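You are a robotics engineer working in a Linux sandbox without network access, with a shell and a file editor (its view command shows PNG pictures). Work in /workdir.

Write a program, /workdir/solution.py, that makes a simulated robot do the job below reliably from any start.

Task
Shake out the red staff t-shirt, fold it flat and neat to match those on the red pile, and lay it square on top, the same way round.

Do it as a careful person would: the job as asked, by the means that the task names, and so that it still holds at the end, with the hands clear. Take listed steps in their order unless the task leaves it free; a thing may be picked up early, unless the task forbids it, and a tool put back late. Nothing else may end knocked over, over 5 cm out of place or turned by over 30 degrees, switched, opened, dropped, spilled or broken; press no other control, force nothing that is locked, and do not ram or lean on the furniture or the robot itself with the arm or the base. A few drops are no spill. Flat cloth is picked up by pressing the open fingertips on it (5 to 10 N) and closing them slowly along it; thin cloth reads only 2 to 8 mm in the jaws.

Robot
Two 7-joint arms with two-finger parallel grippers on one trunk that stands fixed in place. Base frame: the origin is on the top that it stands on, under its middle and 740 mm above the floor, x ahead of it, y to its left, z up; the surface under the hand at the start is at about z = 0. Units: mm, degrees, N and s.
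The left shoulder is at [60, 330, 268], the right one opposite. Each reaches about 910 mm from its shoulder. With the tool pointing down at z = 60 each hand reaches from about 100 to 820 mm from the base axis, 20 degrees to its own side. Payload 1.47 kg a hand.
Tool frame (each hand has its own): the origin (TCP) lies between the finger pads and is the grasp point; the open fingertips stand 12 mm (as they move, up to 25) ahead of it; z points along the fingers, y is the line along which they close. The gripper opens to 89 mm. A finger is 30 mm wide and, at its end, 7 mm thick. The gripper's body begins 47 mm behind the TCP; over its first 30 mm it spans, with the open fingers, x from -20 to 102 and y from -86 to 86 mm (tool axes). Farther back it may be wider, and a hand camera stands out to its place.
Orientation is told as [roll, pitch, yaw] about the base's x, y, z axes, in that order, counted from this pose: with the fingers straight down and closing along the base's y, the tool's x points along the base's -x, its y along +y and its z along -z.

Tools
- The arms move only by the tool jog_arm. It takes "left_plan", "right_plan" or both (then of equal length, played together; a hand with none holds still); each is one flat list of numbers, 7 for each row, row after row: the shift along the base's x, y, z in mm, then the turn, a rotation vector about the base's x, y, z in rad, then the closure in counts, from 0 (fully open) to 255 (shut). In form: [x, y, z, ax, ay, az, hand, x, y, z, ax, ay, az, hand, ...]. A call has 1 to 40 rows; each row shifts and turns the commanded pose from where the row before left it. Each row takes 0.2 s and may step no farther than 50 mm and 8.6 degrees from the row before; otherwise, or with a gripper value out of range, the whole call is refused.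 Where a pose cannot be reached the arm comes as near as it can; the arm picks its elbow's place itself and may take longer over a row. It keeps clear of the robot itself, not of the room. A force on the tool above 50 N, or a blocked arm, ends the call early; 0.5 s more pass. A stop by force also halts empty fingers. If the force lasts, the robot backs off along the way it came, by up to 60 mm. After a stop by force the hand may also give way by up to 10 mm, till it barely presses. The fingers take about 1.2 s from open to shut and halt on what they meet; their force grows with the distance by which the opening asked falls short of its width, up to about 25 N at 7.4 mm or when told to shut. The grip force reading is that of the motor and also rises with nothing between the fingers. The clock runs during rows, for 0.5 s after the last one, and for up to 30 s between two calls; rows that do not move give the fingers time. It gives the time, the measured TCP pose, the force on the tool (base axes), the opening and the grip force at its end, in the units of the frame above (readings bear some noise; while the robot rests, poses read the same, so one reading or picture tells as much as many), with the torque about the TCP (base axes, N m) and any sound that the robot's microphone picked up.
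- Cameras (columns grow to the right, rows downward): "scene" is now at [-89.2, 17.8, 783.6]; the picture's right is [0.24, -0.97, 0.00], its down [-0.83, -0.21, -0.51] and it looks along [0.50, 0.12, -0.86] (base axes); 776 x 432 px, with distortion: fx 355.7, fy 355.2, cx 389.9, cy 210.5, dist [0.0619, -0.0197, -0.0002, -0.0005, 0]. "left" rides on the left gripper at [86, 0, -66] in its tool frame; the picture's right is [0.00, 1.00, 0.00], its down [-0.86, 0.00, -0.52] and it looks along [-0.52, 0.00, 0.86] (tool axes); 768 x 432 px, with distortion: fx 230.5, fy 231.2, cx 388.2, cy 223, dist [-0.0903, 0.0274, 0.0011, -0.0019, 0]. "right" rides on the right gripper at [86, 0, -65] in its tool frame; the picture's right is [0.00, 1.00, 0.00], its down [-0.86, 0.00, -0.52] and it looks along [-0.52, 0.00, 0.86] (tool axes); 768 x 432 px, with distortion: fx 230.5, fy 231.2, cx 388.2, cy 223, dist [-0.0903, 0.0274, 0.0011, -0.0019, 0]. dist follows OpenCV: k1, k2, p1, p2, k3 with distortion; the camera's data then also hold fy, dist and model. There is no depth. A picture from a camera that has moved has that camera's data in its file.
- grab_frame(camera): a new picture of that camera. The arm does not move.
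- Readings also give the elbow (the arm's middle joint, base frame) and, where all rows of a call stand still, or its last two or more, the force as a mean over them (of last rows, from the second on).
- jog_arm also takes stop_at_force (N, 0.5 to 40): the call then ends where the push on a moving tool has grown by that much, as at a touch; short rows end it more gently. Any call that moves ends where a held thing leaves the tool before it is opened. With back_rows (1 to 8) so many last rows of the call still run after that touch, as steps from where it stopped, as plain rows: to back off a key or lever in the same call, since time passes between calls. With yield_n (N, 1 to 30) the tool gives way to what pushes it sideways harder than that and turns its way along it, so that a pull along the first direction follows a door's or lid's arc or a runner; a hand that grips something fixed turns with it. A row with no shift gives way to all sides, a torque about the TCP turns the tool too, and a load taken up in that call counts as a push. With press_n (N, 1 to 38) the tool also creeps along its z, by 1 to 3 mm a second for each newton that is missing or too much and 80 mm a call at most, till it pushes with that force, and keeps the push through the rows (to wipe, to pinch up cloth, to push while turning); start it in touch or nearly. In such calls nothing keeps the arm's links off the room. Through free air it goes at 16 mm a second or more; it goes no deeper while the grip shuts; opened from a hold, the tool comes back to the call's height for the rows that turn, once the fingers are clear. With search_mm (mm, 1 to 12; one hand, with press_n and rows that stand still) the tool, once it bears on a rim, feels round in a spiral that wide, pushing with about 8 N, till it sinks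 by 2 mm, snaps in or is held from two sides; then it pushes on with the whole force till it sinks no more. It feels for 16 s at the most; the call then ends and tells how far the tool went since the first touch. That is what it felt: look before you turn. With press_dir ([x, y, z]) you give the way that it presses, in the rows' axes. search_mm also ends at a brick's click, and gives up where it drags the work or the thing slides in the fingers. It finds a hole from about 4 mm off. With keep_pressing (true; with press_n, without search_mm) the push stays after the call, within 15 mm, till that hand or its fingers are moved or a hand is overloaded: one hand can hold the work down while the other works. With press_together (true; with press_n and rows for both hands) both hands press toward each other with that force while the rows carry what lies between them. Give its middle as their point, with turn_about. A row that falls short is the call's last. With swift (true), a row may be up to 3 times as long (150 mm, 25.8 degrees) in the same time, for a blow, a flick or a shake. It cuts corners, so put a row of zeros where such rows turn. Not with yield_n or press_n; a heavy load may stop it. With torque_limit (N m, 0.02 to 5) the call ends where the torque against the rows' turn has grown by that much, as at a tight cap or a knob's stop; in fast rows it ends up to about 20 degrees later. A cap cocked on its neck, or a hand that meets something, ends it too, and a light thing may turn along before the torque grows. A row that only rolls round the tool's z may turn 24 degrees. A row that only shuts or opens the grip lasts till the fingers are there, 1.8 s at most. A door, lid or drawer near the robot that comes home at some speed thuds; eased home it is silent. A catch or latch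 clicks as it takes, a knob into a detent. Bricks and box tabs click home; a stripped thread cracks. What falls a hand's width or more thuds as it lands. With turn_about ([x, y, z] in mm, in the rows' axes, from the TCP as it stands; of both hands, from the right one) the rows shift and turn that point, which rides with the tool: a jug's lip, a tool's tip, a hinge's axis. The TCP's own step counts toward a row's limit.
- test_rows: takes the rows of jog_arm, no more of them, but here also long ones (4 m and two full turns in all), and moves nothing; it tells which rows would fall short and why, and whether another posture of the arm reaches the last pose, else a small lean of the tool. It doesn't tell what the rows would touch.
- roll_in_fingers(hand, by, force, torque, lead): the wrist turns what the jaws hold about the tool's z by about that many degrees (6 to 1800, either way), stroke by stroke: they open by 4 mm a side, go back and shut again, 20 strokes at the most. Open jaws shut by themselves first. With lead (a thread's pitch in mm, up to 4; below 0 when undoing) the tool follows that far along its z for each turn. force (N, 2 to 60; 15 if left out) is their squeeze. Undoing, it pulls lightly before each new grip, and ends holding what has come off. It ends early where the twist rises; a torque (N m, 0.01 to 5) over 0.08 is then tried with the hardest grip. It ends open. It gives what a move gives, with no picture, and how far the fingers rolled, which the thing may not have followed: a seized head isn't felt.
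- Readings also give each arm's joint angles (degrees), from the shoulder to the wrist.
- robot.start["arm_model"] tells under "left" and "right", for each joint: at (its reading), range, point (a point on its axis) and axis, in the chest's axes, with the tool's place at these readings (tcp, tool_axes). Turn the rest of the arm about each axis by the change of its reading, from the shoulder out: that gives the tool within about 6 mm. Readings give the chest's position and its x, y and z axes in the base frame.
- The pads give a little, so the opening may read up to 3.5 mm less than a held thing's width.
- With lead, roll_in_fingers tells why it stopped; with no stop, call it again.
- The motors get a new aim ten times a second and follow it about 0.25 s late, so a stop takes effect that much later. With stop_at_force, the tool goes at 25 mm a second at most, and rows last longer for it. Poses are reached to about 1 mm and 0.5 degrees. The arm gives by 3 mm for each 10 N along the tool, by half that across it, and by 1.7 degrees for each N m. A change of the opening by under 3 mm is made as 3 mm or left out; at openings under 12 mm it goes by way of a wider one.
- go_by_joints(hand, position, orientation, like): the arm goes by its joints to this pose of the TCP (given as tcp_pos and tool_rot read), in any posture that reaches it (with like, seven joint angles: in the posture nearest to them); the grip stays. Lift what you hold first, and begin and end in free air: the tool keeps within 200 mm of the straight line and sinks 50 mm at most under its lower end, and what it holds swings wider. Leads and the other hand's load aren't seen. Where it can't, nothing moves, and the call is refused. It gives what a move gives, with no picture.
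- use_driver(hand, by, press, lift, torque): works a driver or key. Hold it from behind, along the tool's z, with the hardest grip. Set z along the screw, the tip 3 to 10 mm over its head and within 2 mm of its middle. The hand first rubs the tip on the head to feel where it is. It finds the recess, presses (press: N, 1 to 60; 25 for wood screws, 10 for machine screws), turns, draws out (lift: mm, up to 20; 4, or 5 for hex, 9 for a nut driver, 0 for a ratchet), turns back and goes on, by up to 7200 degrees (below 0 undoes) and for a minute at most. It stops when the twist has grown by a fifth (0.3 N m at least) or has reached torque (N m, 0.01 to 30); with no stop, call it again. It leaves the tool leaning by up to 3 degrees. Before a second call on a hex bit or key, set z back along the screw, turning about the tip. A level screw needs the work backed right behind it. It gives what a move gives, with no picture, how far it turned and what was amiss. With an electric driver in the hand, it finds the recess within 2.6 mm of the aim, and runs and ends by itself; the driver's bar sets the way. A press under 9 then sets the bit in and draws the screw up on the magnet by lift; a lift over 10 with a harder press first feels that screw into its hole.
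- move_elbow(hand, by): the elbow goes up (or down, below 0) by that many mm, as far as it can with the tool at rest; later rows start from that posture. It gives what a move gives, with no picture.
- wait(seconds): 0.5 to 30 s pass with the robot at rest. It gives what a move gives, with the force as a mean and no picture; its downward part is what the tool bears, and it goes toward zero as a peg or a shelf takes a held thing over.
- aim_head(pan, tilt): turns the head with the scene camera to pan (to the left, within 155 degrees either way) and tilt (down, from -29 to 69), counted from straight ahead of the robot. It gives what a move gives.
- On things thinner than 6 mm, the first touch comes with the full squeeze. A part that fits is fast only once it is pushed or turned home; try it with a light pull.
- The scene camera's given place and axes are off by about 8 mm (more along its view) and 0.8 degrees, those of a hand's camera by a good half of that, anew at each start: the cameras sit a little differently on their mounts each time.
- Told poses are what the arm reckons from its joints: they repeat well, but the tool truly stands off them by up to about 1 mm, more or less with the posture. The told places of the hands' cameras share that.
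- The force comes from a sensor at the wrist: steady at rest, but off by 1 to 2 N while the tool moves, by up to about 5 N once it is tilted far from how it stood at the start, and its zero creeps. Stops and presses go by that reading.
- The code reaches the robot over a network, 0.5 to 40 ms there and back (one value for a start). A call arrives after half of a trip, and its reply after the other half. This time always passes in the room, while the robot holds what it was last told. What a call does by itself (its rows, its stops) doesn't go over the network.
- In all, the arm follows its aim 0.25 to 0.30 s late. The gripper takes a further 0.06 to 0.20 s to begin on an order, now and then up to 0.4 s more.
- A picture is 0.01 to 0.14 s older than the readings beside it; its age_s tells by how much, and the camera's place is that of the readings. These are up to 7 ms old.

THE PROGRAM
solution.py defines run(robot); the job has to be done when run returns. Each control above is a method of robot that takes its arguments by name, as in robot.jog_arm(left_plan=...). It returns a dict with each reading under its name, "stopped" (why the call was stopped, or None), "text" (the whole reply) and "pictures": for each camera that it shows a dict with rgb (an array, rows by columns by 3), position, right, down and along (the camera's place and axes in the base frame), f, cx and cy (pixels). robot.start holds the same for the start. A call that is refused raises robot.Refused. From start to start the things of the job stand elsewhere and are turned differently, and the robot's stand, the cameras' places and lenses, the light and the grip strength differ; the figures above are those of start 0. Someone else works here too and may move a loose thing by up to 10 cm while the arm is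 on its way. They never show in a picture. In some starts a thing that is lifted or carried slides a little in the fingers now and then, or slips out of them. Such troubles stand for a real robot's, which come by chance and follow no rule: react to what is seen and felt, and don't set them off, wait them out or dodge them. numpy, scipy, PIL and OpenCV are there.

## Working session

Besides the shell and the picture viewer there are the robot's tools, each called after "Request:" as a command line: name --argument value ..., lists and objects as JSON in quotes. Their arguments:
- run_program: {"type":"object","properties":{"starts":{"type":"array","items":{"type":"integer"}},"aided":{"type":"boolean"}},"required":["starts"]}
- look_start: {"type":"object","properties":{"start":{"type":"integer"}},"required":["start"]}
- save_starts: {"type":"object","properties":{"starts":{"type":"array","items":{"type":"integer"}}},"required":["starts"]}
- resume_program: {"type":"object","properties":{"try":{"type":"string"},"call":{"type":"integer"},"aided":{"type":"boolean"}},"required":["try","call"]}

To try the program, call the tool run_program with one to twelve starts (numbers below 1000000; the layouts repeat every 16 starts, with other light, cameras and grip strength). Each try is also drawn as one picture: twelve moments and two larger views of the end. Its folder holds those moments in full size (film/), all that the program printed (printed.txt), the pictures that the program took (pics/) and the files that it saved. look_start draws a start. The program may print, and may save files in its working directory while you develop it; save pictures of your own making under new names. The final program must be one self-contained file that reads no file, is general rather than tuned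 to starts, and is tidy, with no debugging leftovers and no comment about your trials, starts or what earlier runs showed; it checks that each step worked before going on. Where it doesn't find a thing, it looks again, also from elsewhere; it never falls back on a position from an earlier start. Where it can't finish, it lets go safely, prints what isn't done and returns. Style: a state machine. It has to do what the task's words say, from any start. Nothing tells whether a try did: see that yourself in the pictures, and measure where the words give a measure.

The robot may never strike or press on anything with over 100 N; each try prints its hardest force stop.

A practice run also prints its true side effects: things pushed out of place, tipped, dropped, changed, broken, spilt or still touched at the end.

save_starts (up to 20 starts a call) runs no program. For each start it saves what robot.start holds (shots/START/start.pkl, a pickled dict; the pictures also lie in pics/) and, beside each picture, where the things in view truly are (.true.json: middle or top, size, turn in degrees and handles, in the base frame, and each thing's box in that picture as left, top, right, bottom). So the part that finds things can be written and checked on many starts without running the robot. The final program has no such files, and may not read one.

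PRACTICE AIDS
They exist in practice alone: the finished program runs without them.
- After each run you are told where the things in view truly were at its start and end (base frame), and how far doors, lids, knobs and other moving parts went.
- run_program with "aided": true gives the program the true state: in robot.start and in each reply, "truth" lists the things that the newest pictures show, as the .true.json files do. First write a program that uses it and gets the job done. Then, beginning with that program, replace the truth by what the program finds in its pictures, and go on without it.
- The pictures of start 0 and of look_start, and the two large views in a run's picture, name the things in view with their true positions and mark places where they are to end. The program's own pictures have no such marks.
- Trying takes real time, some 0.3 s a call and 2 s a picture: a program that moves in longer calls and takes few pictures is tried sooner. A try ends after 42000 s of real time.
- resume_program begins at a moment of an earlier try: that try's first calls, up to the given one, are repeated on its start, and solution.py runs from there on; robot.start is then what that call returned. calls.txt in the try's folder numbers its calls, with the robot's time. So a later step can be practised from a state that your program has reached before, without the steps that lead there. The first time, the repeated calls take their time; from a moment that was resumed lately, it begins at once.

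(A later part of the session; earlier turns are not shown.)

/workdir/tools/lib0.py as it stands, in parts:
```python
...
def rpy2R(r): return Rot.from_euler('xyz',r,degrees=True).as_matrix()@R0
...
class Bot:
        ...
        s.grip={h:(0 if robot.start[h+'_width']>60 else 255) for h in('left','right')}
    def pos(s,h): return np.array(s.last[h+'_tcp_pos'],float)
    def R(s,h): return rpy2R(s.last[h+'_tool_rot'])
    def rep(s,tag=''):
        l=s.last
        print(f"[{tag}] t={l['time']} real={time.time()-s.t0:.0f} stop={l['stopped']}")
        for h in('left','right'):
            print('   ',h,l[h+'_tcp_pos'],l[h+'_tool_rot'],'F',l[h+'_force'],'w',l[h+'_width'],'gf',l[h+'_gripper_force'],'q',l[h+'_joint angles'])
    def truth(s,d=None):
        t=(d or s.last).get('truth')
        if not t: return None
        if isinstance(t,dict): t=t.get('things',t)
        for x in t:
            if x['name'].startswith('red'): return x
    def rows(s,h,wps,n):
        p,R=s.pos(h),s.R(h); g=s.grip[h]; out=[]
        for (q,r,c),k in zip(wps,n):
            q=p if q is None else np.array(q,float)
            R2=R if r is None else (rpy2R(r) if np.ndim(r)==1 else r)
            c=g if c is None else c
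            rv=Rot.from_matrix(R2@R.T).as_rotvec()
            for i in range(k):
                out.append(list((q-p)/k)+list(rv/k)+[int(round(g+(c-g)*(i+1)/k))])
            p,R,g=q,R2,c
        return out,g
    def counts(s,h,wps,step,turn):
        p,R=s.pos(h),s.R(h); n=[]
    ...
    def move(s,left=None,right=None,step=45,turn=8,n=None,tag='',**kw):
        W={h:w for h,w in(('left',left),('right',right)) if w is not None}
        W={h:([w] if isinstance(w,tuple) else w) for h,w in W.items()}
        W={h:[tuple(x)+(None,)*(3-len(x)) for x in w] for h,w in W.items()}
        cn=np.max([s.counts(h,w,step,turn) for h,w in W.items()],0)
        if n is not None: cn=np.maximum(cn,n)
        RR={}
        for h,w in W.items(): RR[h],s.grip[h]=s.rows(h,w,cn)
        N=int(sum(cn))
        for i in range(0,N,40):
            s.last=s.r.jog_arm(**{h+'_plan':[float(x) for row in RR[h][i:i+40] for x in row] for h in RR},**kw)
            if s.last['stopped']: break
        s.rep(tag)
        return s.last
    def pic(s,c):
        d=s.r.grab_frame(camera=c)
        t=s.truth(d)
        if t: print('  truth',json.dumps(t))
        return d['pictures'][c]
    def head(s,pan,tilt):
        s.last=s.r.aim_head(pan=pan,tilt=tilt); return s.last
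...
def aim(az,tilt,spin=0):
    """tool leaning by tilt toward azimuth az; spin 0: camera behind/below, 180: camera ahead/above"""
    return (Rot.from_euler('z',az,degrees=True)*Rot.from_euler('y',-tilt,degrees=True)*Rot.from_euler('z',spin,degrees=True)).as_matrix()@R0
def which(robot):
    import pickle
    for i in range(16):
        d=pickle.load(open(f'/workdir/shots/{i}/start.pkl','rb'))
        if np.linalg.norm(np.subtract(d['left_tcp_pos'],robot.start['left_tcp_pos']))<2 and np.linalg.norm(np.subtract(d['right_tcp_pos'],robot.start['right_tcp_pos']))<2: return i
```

```bash
cd /workdir; grep -v "^left_\|^right_\|^chest" runs/004_start0/printed.txt | cut -c1-600 | head -75
```

```text
{'stopped': None, 'text': 'left hand would fall short: row 1 (row 1: the arm is stretched; short by 255.0 mm and 0.0 degrees; no clear posture reaches the last pose from here)', 'left hand would fall short': 'row 1 (row 1: the arm is stretched; short by 255.0 mm and 0.0 degrees; no clear posture reaches the last pose from here)', 'truth': [{'name': 'red staff t-shirt', 'centre': [350.0, 86.0, 46.0], 'corners': [[235.0, 126.0, 72.0], [300.0, -44.0, 15.0], [470.0, 57.0, 5.0], [434.0, 180.0, 10.0]], 'top_z': 142.0, 'own_corners': [[355.0, -21.0, 2.0], [357.0, 16.0, 1.0], [428.0, 18.0, 30.0], [416
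{'stopped': None, 'text': "left hand would fall short: row 1 (row 1: the arm would meet the robot's body; short by 0.0 mm and 4.0 degrees; another posture of the arm reaches the last pose)", 'left hand would fall short': "row 1 (row 1: the arm would meet the robot's body; short by 0.0 mm and 4.0 degrees; another posture of the arm reaches the last pose)", 'truth': [{'name': 'red staff t-shirt', 'centre': [350.0, 86.0, 46.0], 'corners': [[235.0, 126.0, 72.0], [300.0, -44.0, 15.0], [470.0, 57.0, 5.0], [434.0, 180.0, 10.0]], 'top_z': 142.0, 'own_corners': [[355.0, -21.0, 2.0], [357.0, 16.0, 1.0],
[a] t=2.7 real=3 stop=None
    left [388.7, 118.6, 720.0] [-9.1, -61.2, -29.6] F [-0.8, 0.3, 0.2] w 88.8 gf 0.0 q [80.5, -40.9, -20.5, 94.5, -31.5, 63.7, -160.3]
    right [316.0, -182.4, 272.6] [9.7, -54.5, 31.8] F [2.3, -0.3, 0.5] w 88.8 gf 0.1 q [60.0, -115.4, -54.9, 181.0, -70.5, 61.9, -155.4]
  truth {"name": "red staff t-shirt", "centre": [350.0, 86.0, 46.0], "corners": [[235.0, 126.0, 72.0], [300.0, -44.0, 15.0], [470.0, 57.0, 5.0], [434.0, 180.0, 10.0]], "top_z": 142.0, "own_corners": [[355.0, -21.0, 2.0], [357.0, 16.0, 1.0], [428.0, 18.0, 30.0], [416.0, 12.0, 4.0]], "lies_open": 0.12, "neck": [344.0, 148.0, 80.0]}
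[b] t=3.5 real=5 stop=None
    left [388.4, 118.6, 719.8] [-9.1, -61.2, -29.5] F [-0.6, 0.5, 0.3] w 88.8 gf 0.0 q [80.5, -41.0, -20.4, 94.7, -31.5, 63.6, -160.2]
    right [317.0, -179.6, 272.5] [9.5, -55.0, 32.0] F [2.4, -0.4, 0.4] w 88.8 gf 0.0 q [61.1, -115.6, -55.6, 181.1, -72.5, 62.1, -154.4]
[b] t=5.8 real=7 stop=None
    left [388.5, 119.0, 719.9] [-9.1, -61.2, -29.5] F [-0.7, 0.1, 0.4] w 88.8 gf 0.0 q [80.5, -41.0, -20.4, 94.6, -31.5, 63.6, -160.2]
    right [377.6, 25.5, 206.1] [11.1, -80.0, 36.7] F [1.9, -0.7, 0.8] w 88.8 gf 0.0 q [121.0, -80.6, -93.2, 159.3, -174.9, 51.2, -83.2]
  truth {"name": "red staff t-shirt", "centre": [350.0, 86.0, 46.0], "corners": [[235.0, 126.0, 72.0], [300.0, -44.0, 15.0], [470.0, 57.0, 5.0], [434.0, 180.0, 10.0]], "top_z": 142.0, "own_corners": [[355.0, -21.0, 2.0], [357.0, 16.0, 1.0], [428.0, 18.0, 30.0], [416.0, 12.0, 4.0]], "lies_open": 0.12, "neck": [344.0, 148.0, 80.0]}
[c] t=10.3 real=11 stop=None
    left [349.9, 400.2, 599.5] [0.1, -70.2, -60.3] F [-0.4, 0.2, 0.3] w 88.8 gf 0.1 q [118.0, -101.0, -1.1, 106.8, -56.8, 105.8, -175.6]
    right [401.2, -50.8, 899.9] [76.8, -89.8, -26.8] F [1.6, -0.5, 1.1] w 88.8 gf 0.0 q [138.2, -39.7, -34.2, 66.9, -73.1, 58.2, -157.8]
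[d] t=12.1 real=13 stop=None
    left [341.4, 272.0, 515.3] [-3.6, -78.9, -60.8] F [-0.2, -0.2, 0.6] w 88.8 gf 0.2 q [175.6, -115.9, 29.9, 138.3, -83.8, 127.9, -159.2]
    right [400.8, -50.3, 899.9] [71.2, -89.8, -21.1] F [1.8, -0.6, 0.9] w 88.8 gf 0.0 q [138.2, -39.7, -34.2, 66.9, -73.1, 58.3, -157.8]
[d] t=15.0 real=16 stop=None
    left [330.0, 230.2, 849.3] [32.1, -89.6, -102.0] F [-0.6, 0.0, 0.2] w 88.8 gf 0.3 q [156.6, -67.4, 7.1, 81.7, -87.7, 96.5, -165.6]
    right [330.2, -229.5, 850.3] [111.7, -89.8, -42.0] F [1.1, -1.0, 0.2] w 88.8 gf 0.0 q [129.4, -67.3, -9.9, 83.8, -58.6, 73.2, -170.4]
  truth {"name": "red staff t-shirt", "centre": [350.0, 86.0, 46.0], "corners": [[235.0, 126.0, 72.0], [300.0, -44.0, 15.0], [470.0, 57.0, 5.0], [434.0, 180.0, 10.0]], "top_z": 142.0, "own_corners": [[355.0, -21.0, 2.0], [357.0, 16.0, 1.0], [428.0, 18.0, 30.0], [416.0, 12.0, 4.0]], "lies_open": 0.12, "neck": [344.0, 148.0, 80.0]}
[close] t=18.6 real=19 stop=None
    left [330.1, 230.2, 849.1] [31.5, -89.6, -101.4] F [-0.6, 0.0, 0.1] w 0.0 gf 19.5 q [156.6, -67.4, 7.1, 81.7, -87.7, 96.5, -165.6]
    right [329.5, -229.3, 850.2] [119.3, -89.8, -49.5] F [1.2, -1.0, 0.3] w 88.8 gf 0.0 q [129.4, -67.3, -9.8, 83.9, -58.6, 73.2, -170.4]
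[shake] t=20.7 real=21 stop=None
    left [333.3, 231.3, 850.3] [30.2, -89.6, -100.2] F [0.1, 0.5, 0.1] w 0.0 gf 20.2 q [153.3, -67.6, 4.9, 81.1, -84.2, 93.7, -166.2]
    right [329.5, -229.3, 850.2] [119.2, -89.8, -49.4] F [1.0, -0.9, 0.3] w 88.8 gf 0.1 q [129.4, -67.3, -9.8, 83.9, -58.6, 73.1, -170.4]
[open on move] t=23.1 real=24 stop=None
    left [327.1, 229.5, 850.1] [24.6, -89.6, -94.3] F [-0.5, 0.5, -0.2] w 88.8 gf 0.0 q [153.3, -67.5, 5.1, 82.0, -84.4, 93.8, -165.2]
    right [329.6, -229.3, 850.2] [119.2, -89.8, -49.5] F [0.9, -1.0, 0.2] w 88.8 gf 0.0 q [129.4, -67.3, -9.8, 83.9, -58.5, 73.1, -170.4]
[gbj] t=28.2 real=28 stop=None
    left [327.1, 229.6, 850.1] [25.4, -89.6, -95.2] F [-0.6, 0.7, -0.1] w 88.8 gf 0.1 q [153.3, -67.5, 5.1, 82.0, -84.4, 93.8, -165.3]
    right [450.7, -249.7, 299.8] [-0.1, -0.2, 134.9] F [-0.2, 0.1, -0.2] w 88.8 gf 0.0 q [-15.3, -17.0, 23.4, 121.0, 7.1, 74.9, 50.4]
  truth {"name": "red staff t-shirt", "centre": [350.0, 86.0, 46.0], "corners": [[235.0, 126.0, 72.0], [300.0, -44.0, 15.0], [470.0, 57.0, 5.0], [434.0, 180.0, 10.0]], "top_z": 142.0, "own_corners": [[355.0, -21.0, 2.0], [357.0, 16.0, 1.0], [428.0, 18.0, 30.0], [416.0, 12.0, 4.0]], "lies_open": 0.12, "neck": [344.0, 148.0, 80.0]}
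[above pile] t=32.3 real=33 stop=None
    left [327.2, 229.6, 850.0] [24.2, -89.6, -94.0] F [-0.5, 0.5, 0.2] w 88.8 gf 0.0 q [153.3, -67.5, 5.1, 82.0, -84.4, 93.8, -165.3]
    right [537.4, -195.9, 80.3] [0.0, -0.2, 135.1] F [-0.1, 0.0, -0.1] w 88.8 gf 0.0 q [-9.4, 18.8, 25.9, 121.4, -11.8, 42.2, 69.0]
[touch pile] t=34.3 real=35 stop=stopped in row 2 (right hand): the force on the tool changed by as much as was asked; the commanded pose now lies on the row's line, as far along as the tool got
    left [327.2, 229.6, 850.0] [24.7, -89.6, -94.4] F [-0.5, 0.5, 0.4] w 88.8 gf 0.1 q [153.3, -67.5, 5.1, 82.0, -84.4, 93.8, -165.3]
    right [537.6, -194.1, 50.9] [0.0, -0.2, 135.1] F [-0.2, -0.1, 0.0] w 88.8 gf 0.1 q [-7.6, 22.5, 23.9, 121.9, -14.2, 38.3, 70.8]
time: 34.3
right joints allow a turn about the tool's z of: [150.0, -280.0]
head pan, tilt: [0.0, 60.0]
stopped in row 2 (right hand): the force on the tool changed by as much as was asked; the commanded pose now lies on the row's line, as far along as the tool got
[press] t=35.5 real=37 stop=None
    left [327.1, 229.6, 850.1] [25.6, -89.6, -95.4] F [-0.5, 0.7, 0.2] w 88.8 gf 0.0 q [153.3, -67.5, 5.1, 82.0, -84.4, 93.8, -165.3]
    right [538.4, -193.5, 48.6] [0.0, 0.0, 135.1] F [-2.3, -1.0, 5.4] w 88.8 gf 0.5 q [-7.3, 22.9, 23.6, 121.8, -14.6, 37.9, 71.2]
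[drag] t=37.0 real=41 stop=None
    left [327.1, 229.6, 850.1] [25.2, -89.6, -94.9] F [-0.5, 0.5, 0.2] w 88.8 gf 0.1 q [153.3, -67.5, 5.1, 82.0, -84.4, 93.8, -165.3]
    right [519.2, -174.7, 48.7] [-0.1, 0.0, 135.1] F [1.8, -2.1, 4.7] w 88.8 gf 0.2 q [-5.6, 21.0, 24.4, 124.8, -14.3, 36.8, 73.8]
  truth {"name": "red staff t-shirt", "centre": [350.0, 86.0, 46.0], "corners": [[235.0, 126.0, 72.0], [300.0, -44.0, 15.0], [470.0, 57.0, 5.0], [434.0, 180.0, 10.0]], "top_z": 142.0, "own_corners": [[355.0, -21.0, 2.0], [357.0, 16.0, 1.0], [428.0, 18.0, 30.0], [416.0, 12.0, 4.0]], "lies_open": 0.12, "neck": [344.0, 148.0, 80.0]}
[{'name': 'red staff t-shirt', 'centre': [350.0, 86.0, 46.0], 'corners': [[235.0, 126.0, 72.0], [300.0, -44.0, 15.0], [470.0, 57.0, 5.0], [434.0, 180.0, 10.0]], 'top_z': 142.0, 'own_corners': [[355.0, -21.0, 2.0], [357.0, 16.0, 1.0], [428.0, 18.0, 30.0], [416.0, 12.0, 4.0]], 'lies_open': 0.12, 'neck': [344.0, 148.0, 80.0]}, {'name': 'folded staff t-shirt', 'centre': [528.0, -183.0, 28.0], 'size': [286.0, 372.0, 20.0], 'yaw': 136.0, 'tilt': 0, 'foot_top_z': [18.0, 38.0]}, {'name': 'folded staff t-shirt', 'centre': [528.0, -190.0, 9.0], 'size': [286.0, 372.0, 20.0], 'yaw': 133.0, 'tilt': 0, 'foo
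[close] t=40.7 real=51 stop=None
    left [326.8, 229.7, 850.2] [28.1, -89.6, -97.9] F [-0.6, 0.5, 0.3] w 88.8 gf 0.0 q [153.3, -67.5, 5.1, 82.0, -84.4, 93.8, -165.3]
    right [520.2, -172.4, 59.0] [-0.3, 0.1, 135.4] F [-6.6, -3.4, 25.4] w 0.0 gf 18.8 q [-5.8, 19.7, 24.9, 124.6, -13.3, 37.8, 73.1]
[lift] t=41.6 real=53 stop=stopped in row 3 (right hand): the held thing left the tool; the commanded pose is now the measured one
    left [327.2, 229.6, 850.0] [24.8, -89.6, -94.5] F [-0.5, 0.6, 0.5] w 88.8 gf 0.0 q [153.3, -67.5, 5.1, 82.0, -84.3, 93.8, -165.3]
    right [531.7, -189.7, 114.5] [-0.1, 0.0, 135.2] F [-0.3, 0.1, -0.2] w 0.0 gf 20.1 q [-8.4, 13.9, 25.9, 121.2, -8.3, 46.4, 67.3]
[{'name': 'red staff t-shirt', 'centre': [350.0, 86.0, 46.0], 'corners': [[235.0, 126.0, 72.0], [300.0, -44.0, 15.0], [470.0, 57.0, 5.0], [434.0, 180.0, 10.0]], 'top_z': 142.0, 'own_corners': [[355.0, -21.0, 2.0], [357.0, 16.0, 1.0], [428.0, 18.0, 30.0], [416.0, 12.0, 4.0]], 'lies_open': 0.12, 'neck': [344.0, 148.0, 80.0]}, {'name': 'folded staff t-shirt', 'centre': [529.0, -182.0, 29.0], 'size': [286.0, 372.0, 20.0], 'yaw': 136.0, 'tilt': 0, 'foot_top_z': [19.0, 39.0]}, {'name': 'folded staff t-shirt', 'centre': [528.0, -190.0, 9.0], 'size': [286.0, 372.0, 20.0], 'yaw': 134.0, 'tilt': 0, 'foo
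[table] t=43.9 real=63 stop=None
    left [327.1, 229.6, 850.0] [24.4, -89.6, -94.1] F [-0.4, 0.6, 0.3] w 88.8 gf 0.0 q [153.3, -67.5, 5.1, 82.0, -84.3, 93.8, -165.3]
    right [249.8, -49.7, 40.4] [-0.1, 0.2, 135.2] F [0.2, -0.1, -0.1] w 88.8 gf 0.0 q [11.6, -2.3, 45.1, 156.0, 3.3, 25.6, 98.5]
[touch] t=45.8 real=88 stop=stopped in row 1 (right hand): the force on the tool changed by as much as was asked; the commanded pose now lies on the row's line, as far along as the tool got
    left [327.2, 229.6, 850.1] [25.1, -89.6, -94.8] F [-0.4, 0.6, 0.6] w 88.8 gf 0.1 q [153.3, -67.5, 5.0, 82.0, -84.3, 93.7, -165.3]
    right [250.8, -49.3, 17.8] [-0.3, 0.1, 135.2] F [-0.2, -0.4, 2.3] w 88.8 gf 0.1 q [11.0, 4.6, 42.9, 156.0, -9.4, 20.5, 107.5]
[press close] t=47.7 real=113 stop=None
    left [327.1, 229.6, 850.1] [25.1, -89.6, -94.8] F [-0.6, 0.5, 0.3] w 88.8 gf 0.0 q [153.3, -67.5, 5.0, 82.0, -84.3, 93.7, -165.3]
    right [252.4, -47.4, 28.5] [-0.7, -0.1, 135.2] F [1.5, 1.7, 7.7] w 2.5 gf 25.2 q [10.6, 1.6, 44.6, 156.0, -3.1, 22.2, 102.8]
time: 47.7
right joints allow a turn about the tool's z of: [70.0, -320.0]
head pan, tilt: [0.0, 60.0]
[up] t=48.4 real=124 stop=None
    left [327.2, 229.7, 850.0] [24.9, -89.6, -94.6] F [-0.5, 0.7, 0.5] w 88.8 gf 0.1 q [153.3, -67.5, 5.0, 82.0, -84.3, 93.7, -165.3]
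```

View /workdir/runs/004_start0/film.png

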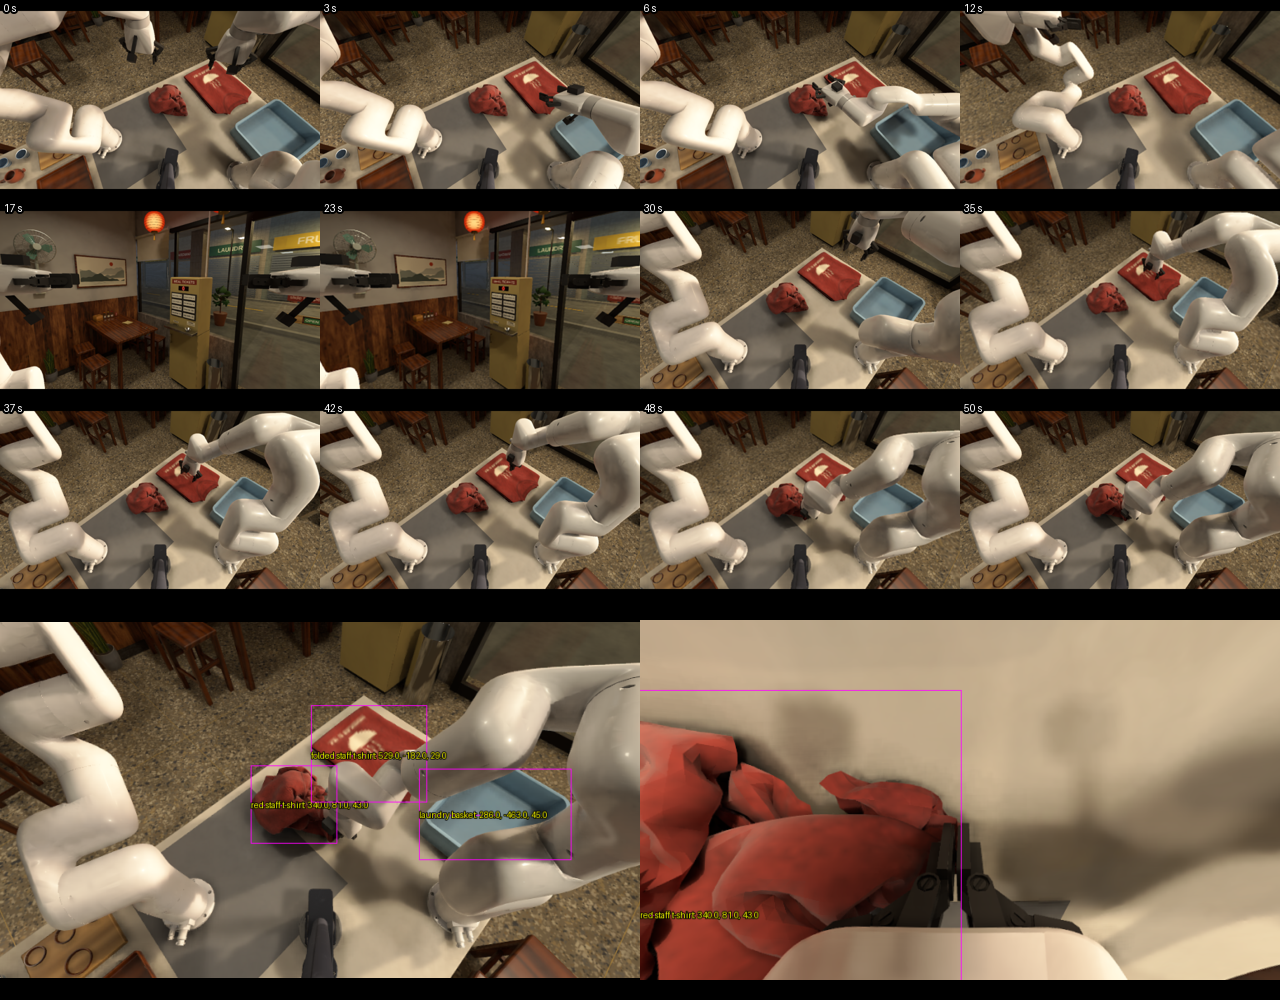

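```bash
cd /workdir; python3 - <<'EOF'
import re
s=open('tools/lib0.py').read()
s=s.replace("""    def pos(s,h): return np.array(s.last[h+'_tcp_pos'],float)
    def R(s,h): return rpy2R(s.last[h+'_tool_rot'])
""","""        s.cmd={}
    def mpos(s,h): return np.array(s.last[h+'_tcp_pos'],float)
    def mR(s,h): return rpy2R(s.last[h+'_tool_rot'])
    def pos(s,h): return s.cmd[h][0].copy() if h in s.cmd else s.mpos(h)
    def R(s,h): return s.cmd[h][1].copy() if h in s.cmd else s.mR(h)
""")
s=s.replace("        return out,g\n","        s.cmd[h]=(p,R)\n        return out,g\n")
s=s.replace("""        s.rep(tag)
        return s.last
    def pic""","""        for h in W:
            if s.last['stopped'] or 'press_n' in kw or np.linalg.norm(s.mpos(h)-s.pos(h))>15: s.cmd.pop(h)
        s.rep(tag)
        return s.last
    def pic""")
s=s.replace("""        for h in('left','right'):
            print('   ',h,""","""        for h in('left','right'):
            print('   ',h[0],""")
s=s.replace("if t: print('  truth',json.dumps(t))","s.T=t\n        if t: print('  truth own',t['own_corners'],'neck',t.get('neck'),'top',t['top_z'],'open',t['lies_open'],'corners',t['corners'])")
open('tools/lib0.py','w').write(s)
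EOF
cat > solution.py <<'EOF'
import sys,os
sys.path.insert(0,'/workdir/tools')
from lib0 import *
def air_grab(b,h,p,az,tilt=60,deep=12):
    R=aim(az,tilt); z=R[:,2]; hz=np.array([z[0],z[1],0]); hz/=np.linalg.norm(hz)
    p=np.array(p,float)
    b.move(**{h:[(p-hz*130,R,0),(p+hz*deep,R,0)]},tag='approach')
    b.pic(h)
    b.move(**{h:(None,None,255)},tag='close')
def run(robot):
    k=which(robot); print('layout',k,time.strftime('%X'))
    b=Bot(robot); t=b.truth(); c=np.array(t['centre']); n=np.array(t['neck'])
    g=(c+n)/2
    b.move(left=[([g[0],g[1],220],[0,0,0]),([g[0],g[1],125],None)],right=[([400,-300,330],aim(10,30)),(None,None)],tag='down')
    b.move(left=(None,None,255),tag='close')
    b.move(left=[([400,80,450],),([450,60,820],aim(-10,75))],tag='lift')
    b.head(5,32)
    b.pic('scene')
    if k==0:
        p=b.pos('left')
        b.move(left=[(p-[0,0,120],),(None,),(p,),(None,)]*2,step=150,swift=True,tag='shake')
        b.pic('scene')
        b.move(right=([380,-300,450],aim(45,55)),tag='r'); b.pic('right')
        b.move(left=([430,0,640],aim(-10,55)),right=([330,-330,450],aim(10,20)),tag='lower'); b.head(5,58); b.pic('scene')
        b.move(left=[([350,100,420],aim(-10,20)),([230,170,250],aim(0,0))],tag='drag'); b.pic('scene')
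        b.move(right=([400,-50,330],aim(0,0)),tag='r'); b.pic('right')
    else:
        ids=[0,1] if k==5 else [2,3]
        oc=np.array(b.T['own_corners'])
        i=min(ids,key=lambda i:oc[i][1]); j=sum(ids)-i
        air_grab(b,'right',oc[i]+[0,0,20],15)
        b.pic('scene')
        b.move(left=([450,120,500 if k==5 else 760],aim(-10,50)),right=([450,-80,400 if k==5 else 700],aim(15,50)),tag='level')
        b.move(left=(None,None,0),tag='open')
        b.move(left=([350,300,550],aim(-10,50)),right=([450,0,920],aim(15,90)),tag='raise')
        robot.wait(seconds=0.5)
        b.pic('scene'); b.pic('left')
        oc=np.array(b.T['own_corners'])
        air_grab(b,'left',oc[j]+[0,0,15],-15)
        b.pic('scene')
        w=230 if k==5 else 350
        b.move(left=([450,w,780],aim(-20,75)),right=([450,-w,780],aim(20,75)),tag='spread')
        b.pic('scene')
    print(time.strftime('%X'))
EOF
```

```text
(no output)
```

Request:
run_program --starts '[0,5,8]' --aided true

```text
start 0: the program ran to its end; ended at 23 s after 16 calls; force stops 0; side effects: staff shirt is still touched; picture: runs/005_start0/film.png
truly, at the start (base frame, mm): red staff t-shirt middle [350.0, 86.0, 46.0], its own corners (two of the hem, then the upper outer ends) [[355.0, -21.0, 2.0], [357.0, 16.0, 1.0], [428.0, 18.0, 30.0], [416.0, 12.0, 4.0]], the middle of its top edge [344.0, 148.0, 80.0], 12% lying open; folded staff t-shirt middle [538.0, -194.0, 29.0], turned 136.0 degrees; folded staff t-shirt middle [537.0, -201.0, 9.0], turned 134.0 degrees
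truly, at the end (base frame, mm): red staff t-shirt middle [272.0, 119.0, 62.0], its own corners (two of the hem, then the upper outer ends) [[403.0, -17.0, 49.0], [405.0, -8.0, 2.0], [436.0, 81.0, 15.0], [261.0, 148.0, 37.0]], the middle of its top edge [237.0, 180.0, 63.0], 17% lying open; folded staff t-shirt middle [538.0, -194.0, 29.0], turned 136.0 degrees; folded staff t-shirt middle [537.0, -201.0, 9.0], turned 134.0 degrees
9.8, 10.0] F [1.5, -0.1, 0.8] w 88.8 gf 0.0 q [43.1, -59.9, -27.6, 149.8, -34.7, 59.3, -157.2]
  truth own [[490.0, 8.0, 304.0], [445.0, 52.0, 189.0], [504.0, 28.0, 351.0], [454.0, 5.0, 641.0]] neck [539.0, 3.0, 683.0] top 842.0 open 0.09 corners [[381.0, 130.0, 256.0], [382.0, -4.0, 308.0], [595.0, -27.0, 629.0], [518.0, 146.0, 436.0]]
[r] t=14.6 real=220 stop=None
    l [449.5, 60.8, 819.9] [-0.2, -74.9, -9.7] F [-0.9, 0.3, -1.2] w 3.9 gf 24.9 q [77.3, -11.5, -18.6, 65.0, -53.8, 67.2, -140.3]
    r [379.9, -300.2, 450.1] [0.0, -55.3, 45.1] F [2.3, -0.6, 0.5] w 88.8 gf 0.1 q [76.7, -97.7, -33.5, 141.3, -49.0, 73.3, -175.5]
  truth own [[491.0, 7.0, 304.0], [448.0, 52.0, 188.0], [505.0, 26.0, 351.0], [455.0, 4.0, 641.0]] neck [540.0, 3.0, 682.0] top 842.0 open 0.09 corners [[380.0, 126.0, 255.0], [383.0, -5.0, 307.0], [596.0, -26.0, 629.0], [515.0, 150.0, 436.0]]
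[lower] t=16.6 real=248 stop=None
    l [429.5, -0.2, 639.4] [-0.3, -55.0, -9.5] F [-0.8, 0.5, -1.5] w 3.9 gf 24.5 q [79.1, -15.7, -16.0, 87.1, -47.4, 72.7, -127.6]
    r [329.7, -330.2, 450.2] [-0.1, -19.9, 10.0] F [1.2, 0.0, 0.3] w 88.8 gf 0.1 q [64.1, -63.9, -22.5, 123.1, -33.6, 100.0, -150.5]
  truth own [[438.0, -58.0, 124.0], [404.0, -7.0, 8.0], [470.0, -40.0, 158.0], [428.0, -60.0, 451.0]] neck [519.0, -30.0, 479.0] top 650.0 open 0.08 corners [[350.0, 76.0, 78.0], [329.0, -54.0, 131.0], [582.0, -31.0, 426.0], [574.0, -12.0, 404.0]]
[drag] t=20.8 real=313 stop=None
    l [228.8, 170.4, 249.2] [0.1, 0.0, 0.0] F [-0.3, -0.2, -0.4] w 3.9 gf 25.2 q [75.0, -56.0, -22.7, 152.5, -18.9, 81.9, -115.4]
    r [330.0, -330.1, 450.2] [-0.1, -19.9, 10.2] F [1.2, -0.1, 0.3] w 88.8 gf 0.0 q [64.2, -64.0, -22.5, 123.1, -33.7, 100.0, -150.6]
  truth own [[403.0, -17.0, 48.0], [405.0, -8.0, 2.0], [436.0, 81.0, 15.0], [261.0, 148.0, 37.0]] neck [237.0, 180.0, 62.0] top 247.0 open 0.17 corners [[249.0, 244.0, 43.0], [153.0, 120.0, 57.0], [326.0, -53.0, 10.0], [440.0, 90.0, 10.0]]
[r] t=23.5 real=355 stop=None
    l [229.1, 170.1, 249.5] [0.1, -0.1, 0.0] F [-0.2, -0.2, -0.6] w 3.9 gf 24.9 q [75.0, -55.9, -22.7, 152.4, -18.9, 81.8, -115.4]
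    r [400.2, -50.7, 330.9] [0.1, -0.3, -0.1] F [-0.1, -0.2, -0.3] w 88.8 gf 0.1 q [79.8, -10.1, -36.8, 108.6, -6.2, 79.2, -135.2]
  truth own [[403.0, -17.0, 49.0], [405.0, -8.0, 2.0], [436.0, 81.0, 15.0], [261.0, 148.0, 37.0]] neck [237.0, 180.0, 63.0] top 247.0 open 0.17 corners [[249.0, 244.0, 43.0], [153.0, 120.0, 58.0], [326.0, -53.0, 10.0], [440.0, 90.0, 10.0]]
02:42:34

start 5: the program ran to its end; ended at 31 s after 21 calls; force stops 0; side effects: none; picture: runs/005_start5/film.png
truly, at the start (base frame, mm): red staff t-shirt middle [344.0, 85.0, 46.0], its own corners (two of the hem, then the upper outer ends) [[350.0, -22.0, 2.0], [352.0, 14.0, 1.0], [423.0, 17.0, 30.0], [411.0, 11.0, 4.0]], the middle of its top edge [338.0, 146.0, 80.0], 12% lying open; folded staff t-shirt middle [538.0, -194.0, 29.0], turned 136.0 degrees; folded staff t-shirt middle [537.0, -201.0, 9.0], turned 134.0 degrees
truly, at the end (base frame, mm): red staff t-shirt middle [473.0, 120.0, 32.0], its own corners (two of the hem, then the upper outer ends) [[455.0, 50.0, 7.0], [414.0, 93.0, 1.0], [520.0, 80.0, 1.0], [447.0, 24.0, 8.0]], the middle of its top edge [548.0, 170.0, -19.0], 13% lying open
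, -132.0]
    r [449.5, -79.7, 399.7] [-0.2, -50.0, 15.1] F [0.3, -0.1, 0.1] w 0.0 gf 21.8 q [35.2, -33.1, 1.3, 140.0, -33.5, 29.6, -135.5]
[raise] t=22.2 real=305 stop=None
    l [350.0, 300.7, 550.1] [-0.2, -50.2, -9.9] F [0.2, 0.3, -0.1] w 88.8 gf 0.1 q [54.3, -68.1, -13.0, 127.8, -39.0, 75.2, -150.8]
    r [449.8, -0.1, 919.1] [35.7, -90.0, -20.5] F [0.4, 0.3, 0.5] w 0.0 gf 22.4 q [45.4, 16.8, 26.0, 21.7, -64.1, 64.9, -151.2]
  truth own [[455.0, 50.0, 7.0], [414.0, 93.0, 1.0], [520.0, 80.0, 1.0], [447.0, 24.0, 8.0]] neck [548.0, 170.0, -19.0] top 109.0 open 0.13 corners [[454.0, 239.0, 0.0], [335.0, 110.0, 3.0], [533.0, -3.0, 7.0], [589.0, 168.0, 29.0]]
  truth own [[455.0, 50.0, 7.0], [414.0, 93.0, 1.0], [520.0, 80.0, 1.0], [447.0, 24.0, 8.0]] neck [548.0, 170.0, -19.0] top 109.0 open 0.13 corners [[454.0, 239.0, 0.0], [335.0, 110.0, 3.0], [533.0, -3.0, 7.0], [589.0, 168.0, 29.0]]
[approach] t=26.1 real=311 stop=None
    l [318.4, 208.7, 271.4] [-0.4, -55.0, -12.2] F [0.1, 0.4, 0.0] w 88.8 gf 0.1 q [95.9, -115.7, -28.7, 181.1, -84.0, 99.2, -113.5]
    r [449.9, 0.5, 918.8] [29.5, -90.0, -14.3] F [0.7, 0.1, -0.2] w 0.0 gf 21.8 q [45.3, 16.9, 26.5, 21.7, -64.7, 65.0, -151.1]
  truth own [[455.0, 50.0, 7.0], [414.0, 93.0, 1.0], [520.0, 80.0, 1.0], [447.0, 24.0, 8.0]] neck [548.0, 170.0, -19.0] top 109.0 open 0.13 corners [[454.0, 239.0, 0.0], [335.0, 110.0, 3.0], [533.0, -3.0, 7.0], [589.0, 168.0, 29.0]]
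[close] t=28.1 real=314 stop=None
    l [318.2, 208.9, 271.2] [-0.4, -55.0, -12.1] F [0.3, 0.2, 0.0] w 0.0 gf 22.0 q [95.9, -115.7, -28.6, 181.1, -84.0, 99.2, -113.5]
    r [449.6, 0.1, 919.0] [42.5, -90.0, -27.4] F [0.5, 0.0, -0.1] w 0.0 gf 22.2 q [45.2, 16.8, 26.5, 21.8, -64.7, 65.0, -151.1]
  truth own [[455.0, 50.0, 7.0], [414.0, 93.0, 1.0], [520.0, 80.0, 1.0], [447.0, 24.0, 8.0]] neck [548.0, 170.0, -19.0] top 109.0 open 0.13 corners [[454.0, 239.0, 0.0], [335.0, 110.0, 3.0], [533.0, -3.0, 7.0], [589.0, 168.0, 29.0]]
[spread] t=31.1 real=318 stop=None
    l [450.6, 230.6, 780.8] [0.8, -74.8, -20.8] F [0.2, 0.5, 0.2] w 0.0 gf 21.5 q [117.8, -55.9, -19.8, 89.4, -87.8, 87.1, -146.1]
    r [449.7, -229.7, 778.4] [-1.3, -75.0, 21.2] F [0.2, -0.5, -0.5] w 0.0 gf 22.3 q [43.8, -36.5, -14.8, 95.5, -19.5, 45.2, -171.9]
  truth own [[455.0, 50.0, 7.0], [414.0, 93.0, 1.0], [520.0, 80.0, 1.0], [447.0, 24.0, 8.0]] neck [548.0, 170.0, -19.0] top 109.0 open 0.13 corners [[454.0, 239.0, 0.0], [335.0, 110.0, 3.0], [533.0, -3.0, 7.0], [589.0, 168.0, 29.0]]
02:41:58

start 8: the program ran to its end; ended at 33 s after 21 calls; force stops 0; side effects: staff shirt is still touched; picture: runs/005_start8/film.png
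truly, at the start (base frame, mm): red staff t-shirt middle [327.0, 61.0, 46.0], its own corners (two of the hem, then the upper outer ends) [[332.0, -46.0, 2.0], [334.0, -10.0, 1.0], [406.0, -8.0, 30.0], [393.0, -14.0, 4.0]], the middle of its top edge [321.0, 122.0, 80.0], 12% lying open; folded staff t-shirt middle [538.0, -194.0, 29.0], turned 136.0 degrees; folded staff t-shirt middle [537.0, -201.0, 9.0], turned 134.0 degrees
truly, at the end (base frame, mm): red staff t-shirt middle [472.0, 87.0, 779.0], its own corners (two of the hem, then the upper outer ends) [[533.0, 190.0, 653.0], [537.0, 376.0, 648.0], [478.0, 338.0, 780.0], [460.0, -342.0, 757.0]], the middle of its top edge [488.0, -1.0, 820.0], 21% lying open
gf 27.5 q [42.2, -14.5, 0.3, 74.1, -21.1, 74.8, -155.7]
[raise] t=23.1 real=339 stop=None
    l [350.3, 299.9, 549.5] [0.1, -49.9, -10.0] F [0.0, 0.0, 0.0] w 88.8 gf 0.0 q [36.3, -64.7, -10.0, 129.2, -24.7, 67.1, -162.5]
    r [449.6, -0.5, 919.4] [-55.9, -90.0, 71.1] F [-0.2, 0.3, -1.4] w 2.4 gf 28.1 q [50.0, 15.0, 11.6, 24.0, -54.3, 62.5, -151.6]
  truth own [[493.0, -43.0, 396.0], [493.0, -59.0, 171.0], [478.0, 56.0, 285.0], [464.0, 3.0, 902.0]] neck [554.0, 18.0, 638.0] top 946.0 open 0.07 corners [[354.0, 87.0, 349.0], [448.0, -83.0, 231.0], [587.0, 26.0, 565.0], [538.0, 90.0, 321.0]]
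  truth own [[493.0, -43.0, 396.0], [493.0, -59.0, 171.0], [478.0, 56.0, 285.0], [464.0, 3.0, 902.0]] neck [554.0, 18.0, 638.0] top 946.0 open 0.07 corners [[354.0, 87.0, 349.0], [448.0, -83.0, 231.0], [587.0, 26.0, 565.0], [538.0, 90.0, 320.0]]
[approach] t=27.2 real=393 stop=None
    l [489.6, 53.4, 299.6] [-0.1, -60.0, -15.0] F [-0.4, 0.1, 0.0] w 88.8 gf 0.0 q [-27.9, -31.8, 53.8, 148.9, -39.3, -11.6, -116.3]
    r [449.7, -0.4, 919.4] [-35.0, -90.0, 50.2] F [-0.3, 0.2, -1.4] w 2.4 gf 27.6 q [50.4, 15.6, 11.5, 23.0, -54.3, 62.8, -152.0]
  truth own [[533.0, -49.0, 399.0], [519.0, -75.0, 173.0], [503.0, 27.0, 287.0], [465.0, 3.0, 902.0]] neck [554.0, 50.0, 639.0] top 946.0 open 0.07 corners [[429.0, 53.0, 516.0], [462.0, -91.0, 223.0], [536.0, -75.0, 188.0], [564.0, 91.0, 547.0]]
[close] t=30.2 real=446 stop=None
    l [489.2, 53.7, 299.3] [-0.2, -60.1, -14.9] F [-0.5, -0.2, 0.0] w 4.4 gf 27.8 q [-28.1, -32.0, 53.9, 149.1, -39.3, -11.8, -116.2]
    r [449.6, -0.4, 919.3] [-32.4, -90.0, 47.7] F [-0.3, 0.1, -1.6] w 2.4 gf 27.5 q [50.4, 15.6, 11.5, 23.0, -54.3, 62.9, -152.0]
  truth own [[540.0, -31.0, 398.0], [545.0, -40.0, 173.0], [516.0, 46.0, 294.0], [465.0, 3.0, 902.0]] neck [555.0, 53.0, 639.0] top 946.0 open 0.06 corners [[462.0, 101.0, 357.0], [440.0, -4.0, 933.0], [571.0, -41.0, 198.0], [591.0, 71.0, 364.0]]
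[spread] t=33.5 real=503 stop=None
    l [451.4, 347.4, 779.7] [1.9, -74.7, -21.9] F [-0.1, -6.3, -0.9] w 4.0 gf 27.5 q [68.5, -49.5, -27.8, 90.6, -39.5, 57.7, -171.9]
    r [450.0, -345.4, 777.4] [-1.3, -74.9, 21.9] F [-0.4, 6.4, -0.5] w 2.4 gf 27.7 q [68.3, -50.1, -27.7, 91.6, -39.2, 57.2, -171.9]
  truth own [[532.0, 190.0, 653.0], [536.0, 378.0, 648.0], [477.0, 338.0, 780.0], [460.0, -342.0, 757.0]] neck [488.0, -1.0, 820.0] top 861.0 open 0.22 corners [[446.0, 351.0, 791.0], [444.0, -348.0, 793.0], [484.0, -339.0, 744.0], [553.0, 379.0, 658.0]]
02:45:02
```

```bash
cd /workdir; cat > tools/mont.py <<'EOF'
import sys,cv2,numpy as np,glob,os
# usage: mont.py out cols scale files...   (file may carry :x0,y0,x1,y1 crop and :r for 180 turn)
out,cols,sc=sys.argv[1],int(sys.argv[2]),float(sys.argv[3])
ims=[]
for a in sys.argv[4:]:
    f,*o=a.split(':')
    for g in sorted(glob.glob(f)):
        im=cv2.imread(g)
        for x in o:
            if x=='r': im=im[::-1,::-1]
            else:
                x0,y0,x1,y1=map(int,x.split(',')); im=im[y0:y1,x0:x1]
        im=cv2.resize(im,None,fx=sc,fy=sc,interpolation=cv2.INTER_CUBIC if sc>1 else cv2.INTER_AREA)
        p=g.split('/'); cv2.putText(im,(p[1].split('start')[-1]+'/' if len(p)>2 else '')+os.path.basename(g)[:-4],(4,14),0,0.5,(0,255,255),1)
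        ims.append(im)
H=max(i.shape[0] for i in ims);W=max(i.shape[1] for i in ims)
rows=(len(ims)+cols-1)//cols
M=np.zeros((rows*H,cols*W,3),np.uint8)
for k,i in enumerate(ims): M[k//cols*H:k//cols*H+i.shape[0],k%cols*W:k%cols*W+i.shape[1]]=i
cv2.imwrite(out,M,[1,90]); print(M.shape)
EOF
ls runs/005_start*/pics/*.png | grep -v 000_ | tr '\n' ' '; grep -h "^\[\|truth" runs/005_start0/printed.txt | cut -c1-170 | head -8;  grep -h -A3 "^\[approach" runs/005_start5/printed.txt | cut -c1-200 | head -4
python3 tools/mont.py viz/a.jpg 3 1.6 'runs/005_start0/pics/00[1-9]_scene.png:230,60,560,432' 'runs/005_start0/pics/0[01][1-9]_right.png:200,0,530,372:r' 'runs/005_start0/pics/01*_scene.png:230,20,560,392' 
python3 tools/mont.py viz/b.jpg 3 0.7 'runs/005_start8/pics/0[0-9][0-9]_*.png'
```

```text
runs/005_start0/pics/006_scene.png runs/005_start0/pics/008_scene.png runs/005_start0/pics/010_right.png runs/005_start0/pics/014_scene.png runs/005_start0/pics/016_scene.png runs/005_start0/pics/018_right.png runs/005_start5/pics/006_scene.png runs/005_start5/pics/008_right.png runs/005_start5/pics/010_scene.png runs/005_start5/pics/016_scene.png runs/005_start5/pics/017_left.png runs/005_start5/pics/019_left.png runs/005_start5/pics/021_scene.png runs/005_start5/pics/023_scene.png runs/005_start8/pics/007_scene.png runs/005_start8/pics/009_right.png runs/005_start8/pics/012_scene.png runs/005_start8/pics/018_scene.png runs/005_start8/pics/019_left.png runs/005_start8/pics/021_left.png runs/005_start8/pics/024_scene.png runs/005_start8/pics/026_scene.png [down] t=2.2 real=8 stop=None
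[close] t=4.5 real=55 stop=None
[lift] t=8.6 real=137 stop=None
  truth own [[489.0, 8.0, 309.0], [446.0, 50.0, 193.0], [509.0, 29.0, 351.0], [458.0, -4.0, 642.0]] neck [525.0, -6.0, 685.0] top 842.0 open 0.09 corners [[370.0, 122.0, 
[shake] t=12.7 real=194 stop=None
  truth own [[490.0, 8.0, 304.0], [445.0, 52.0, 189.0], [504.0, 28.0, 351.0], [454.0, 5.0, 641.0]] neck [539.0, 3.0, 683.0] top 842.0 open 0.09 corners [[381.0, 130.0, 25
[r] t=14.6 real=220 stop=None
  truth own [[491.0, 7.0, 304.0], [448.0, 52.0, 188.0], [505.0, 26.0, 351.0], [455.0, 4.0, 641.0]] neck [540.0, 3.0, 682.0] top 842.0 open 0.09 corners [[380.0, 126.0, 25
[approach] t=12.8 real=197 stop=None
    l [449.8, 60.0, 819.4] [0.4, -75.0, -10.2] F [0.3, 0.3, -0.9] w 4.0 gf 26.9 q [56.5, -10.7, -4.0, 65.7, -47.3, 64.2, -142.3]
    r [487.0, -17.0, 330.2] [-0.4, -59.9, 15.1] F [0.1, -0.2, -0.1] w 88.8 gf 0.1 q [6.8, -18.2, 26.9, 136.6, -76.3, 11.3, -87.9]
  truth own [[511.0, 2.0, 309.0], [456.0, 79.0, 193.0], [550.0, 7.0, 360.0], [473.0, -29.0, 650.0]] neck [556.0, 46.0, 682.0] top 843.0 open 0.08 corners [[367.0, 98.0, 252.0], [495.0, -32.0, 760.0], 
(1190, 1584, 3)
(1208, 1629, 3)
```

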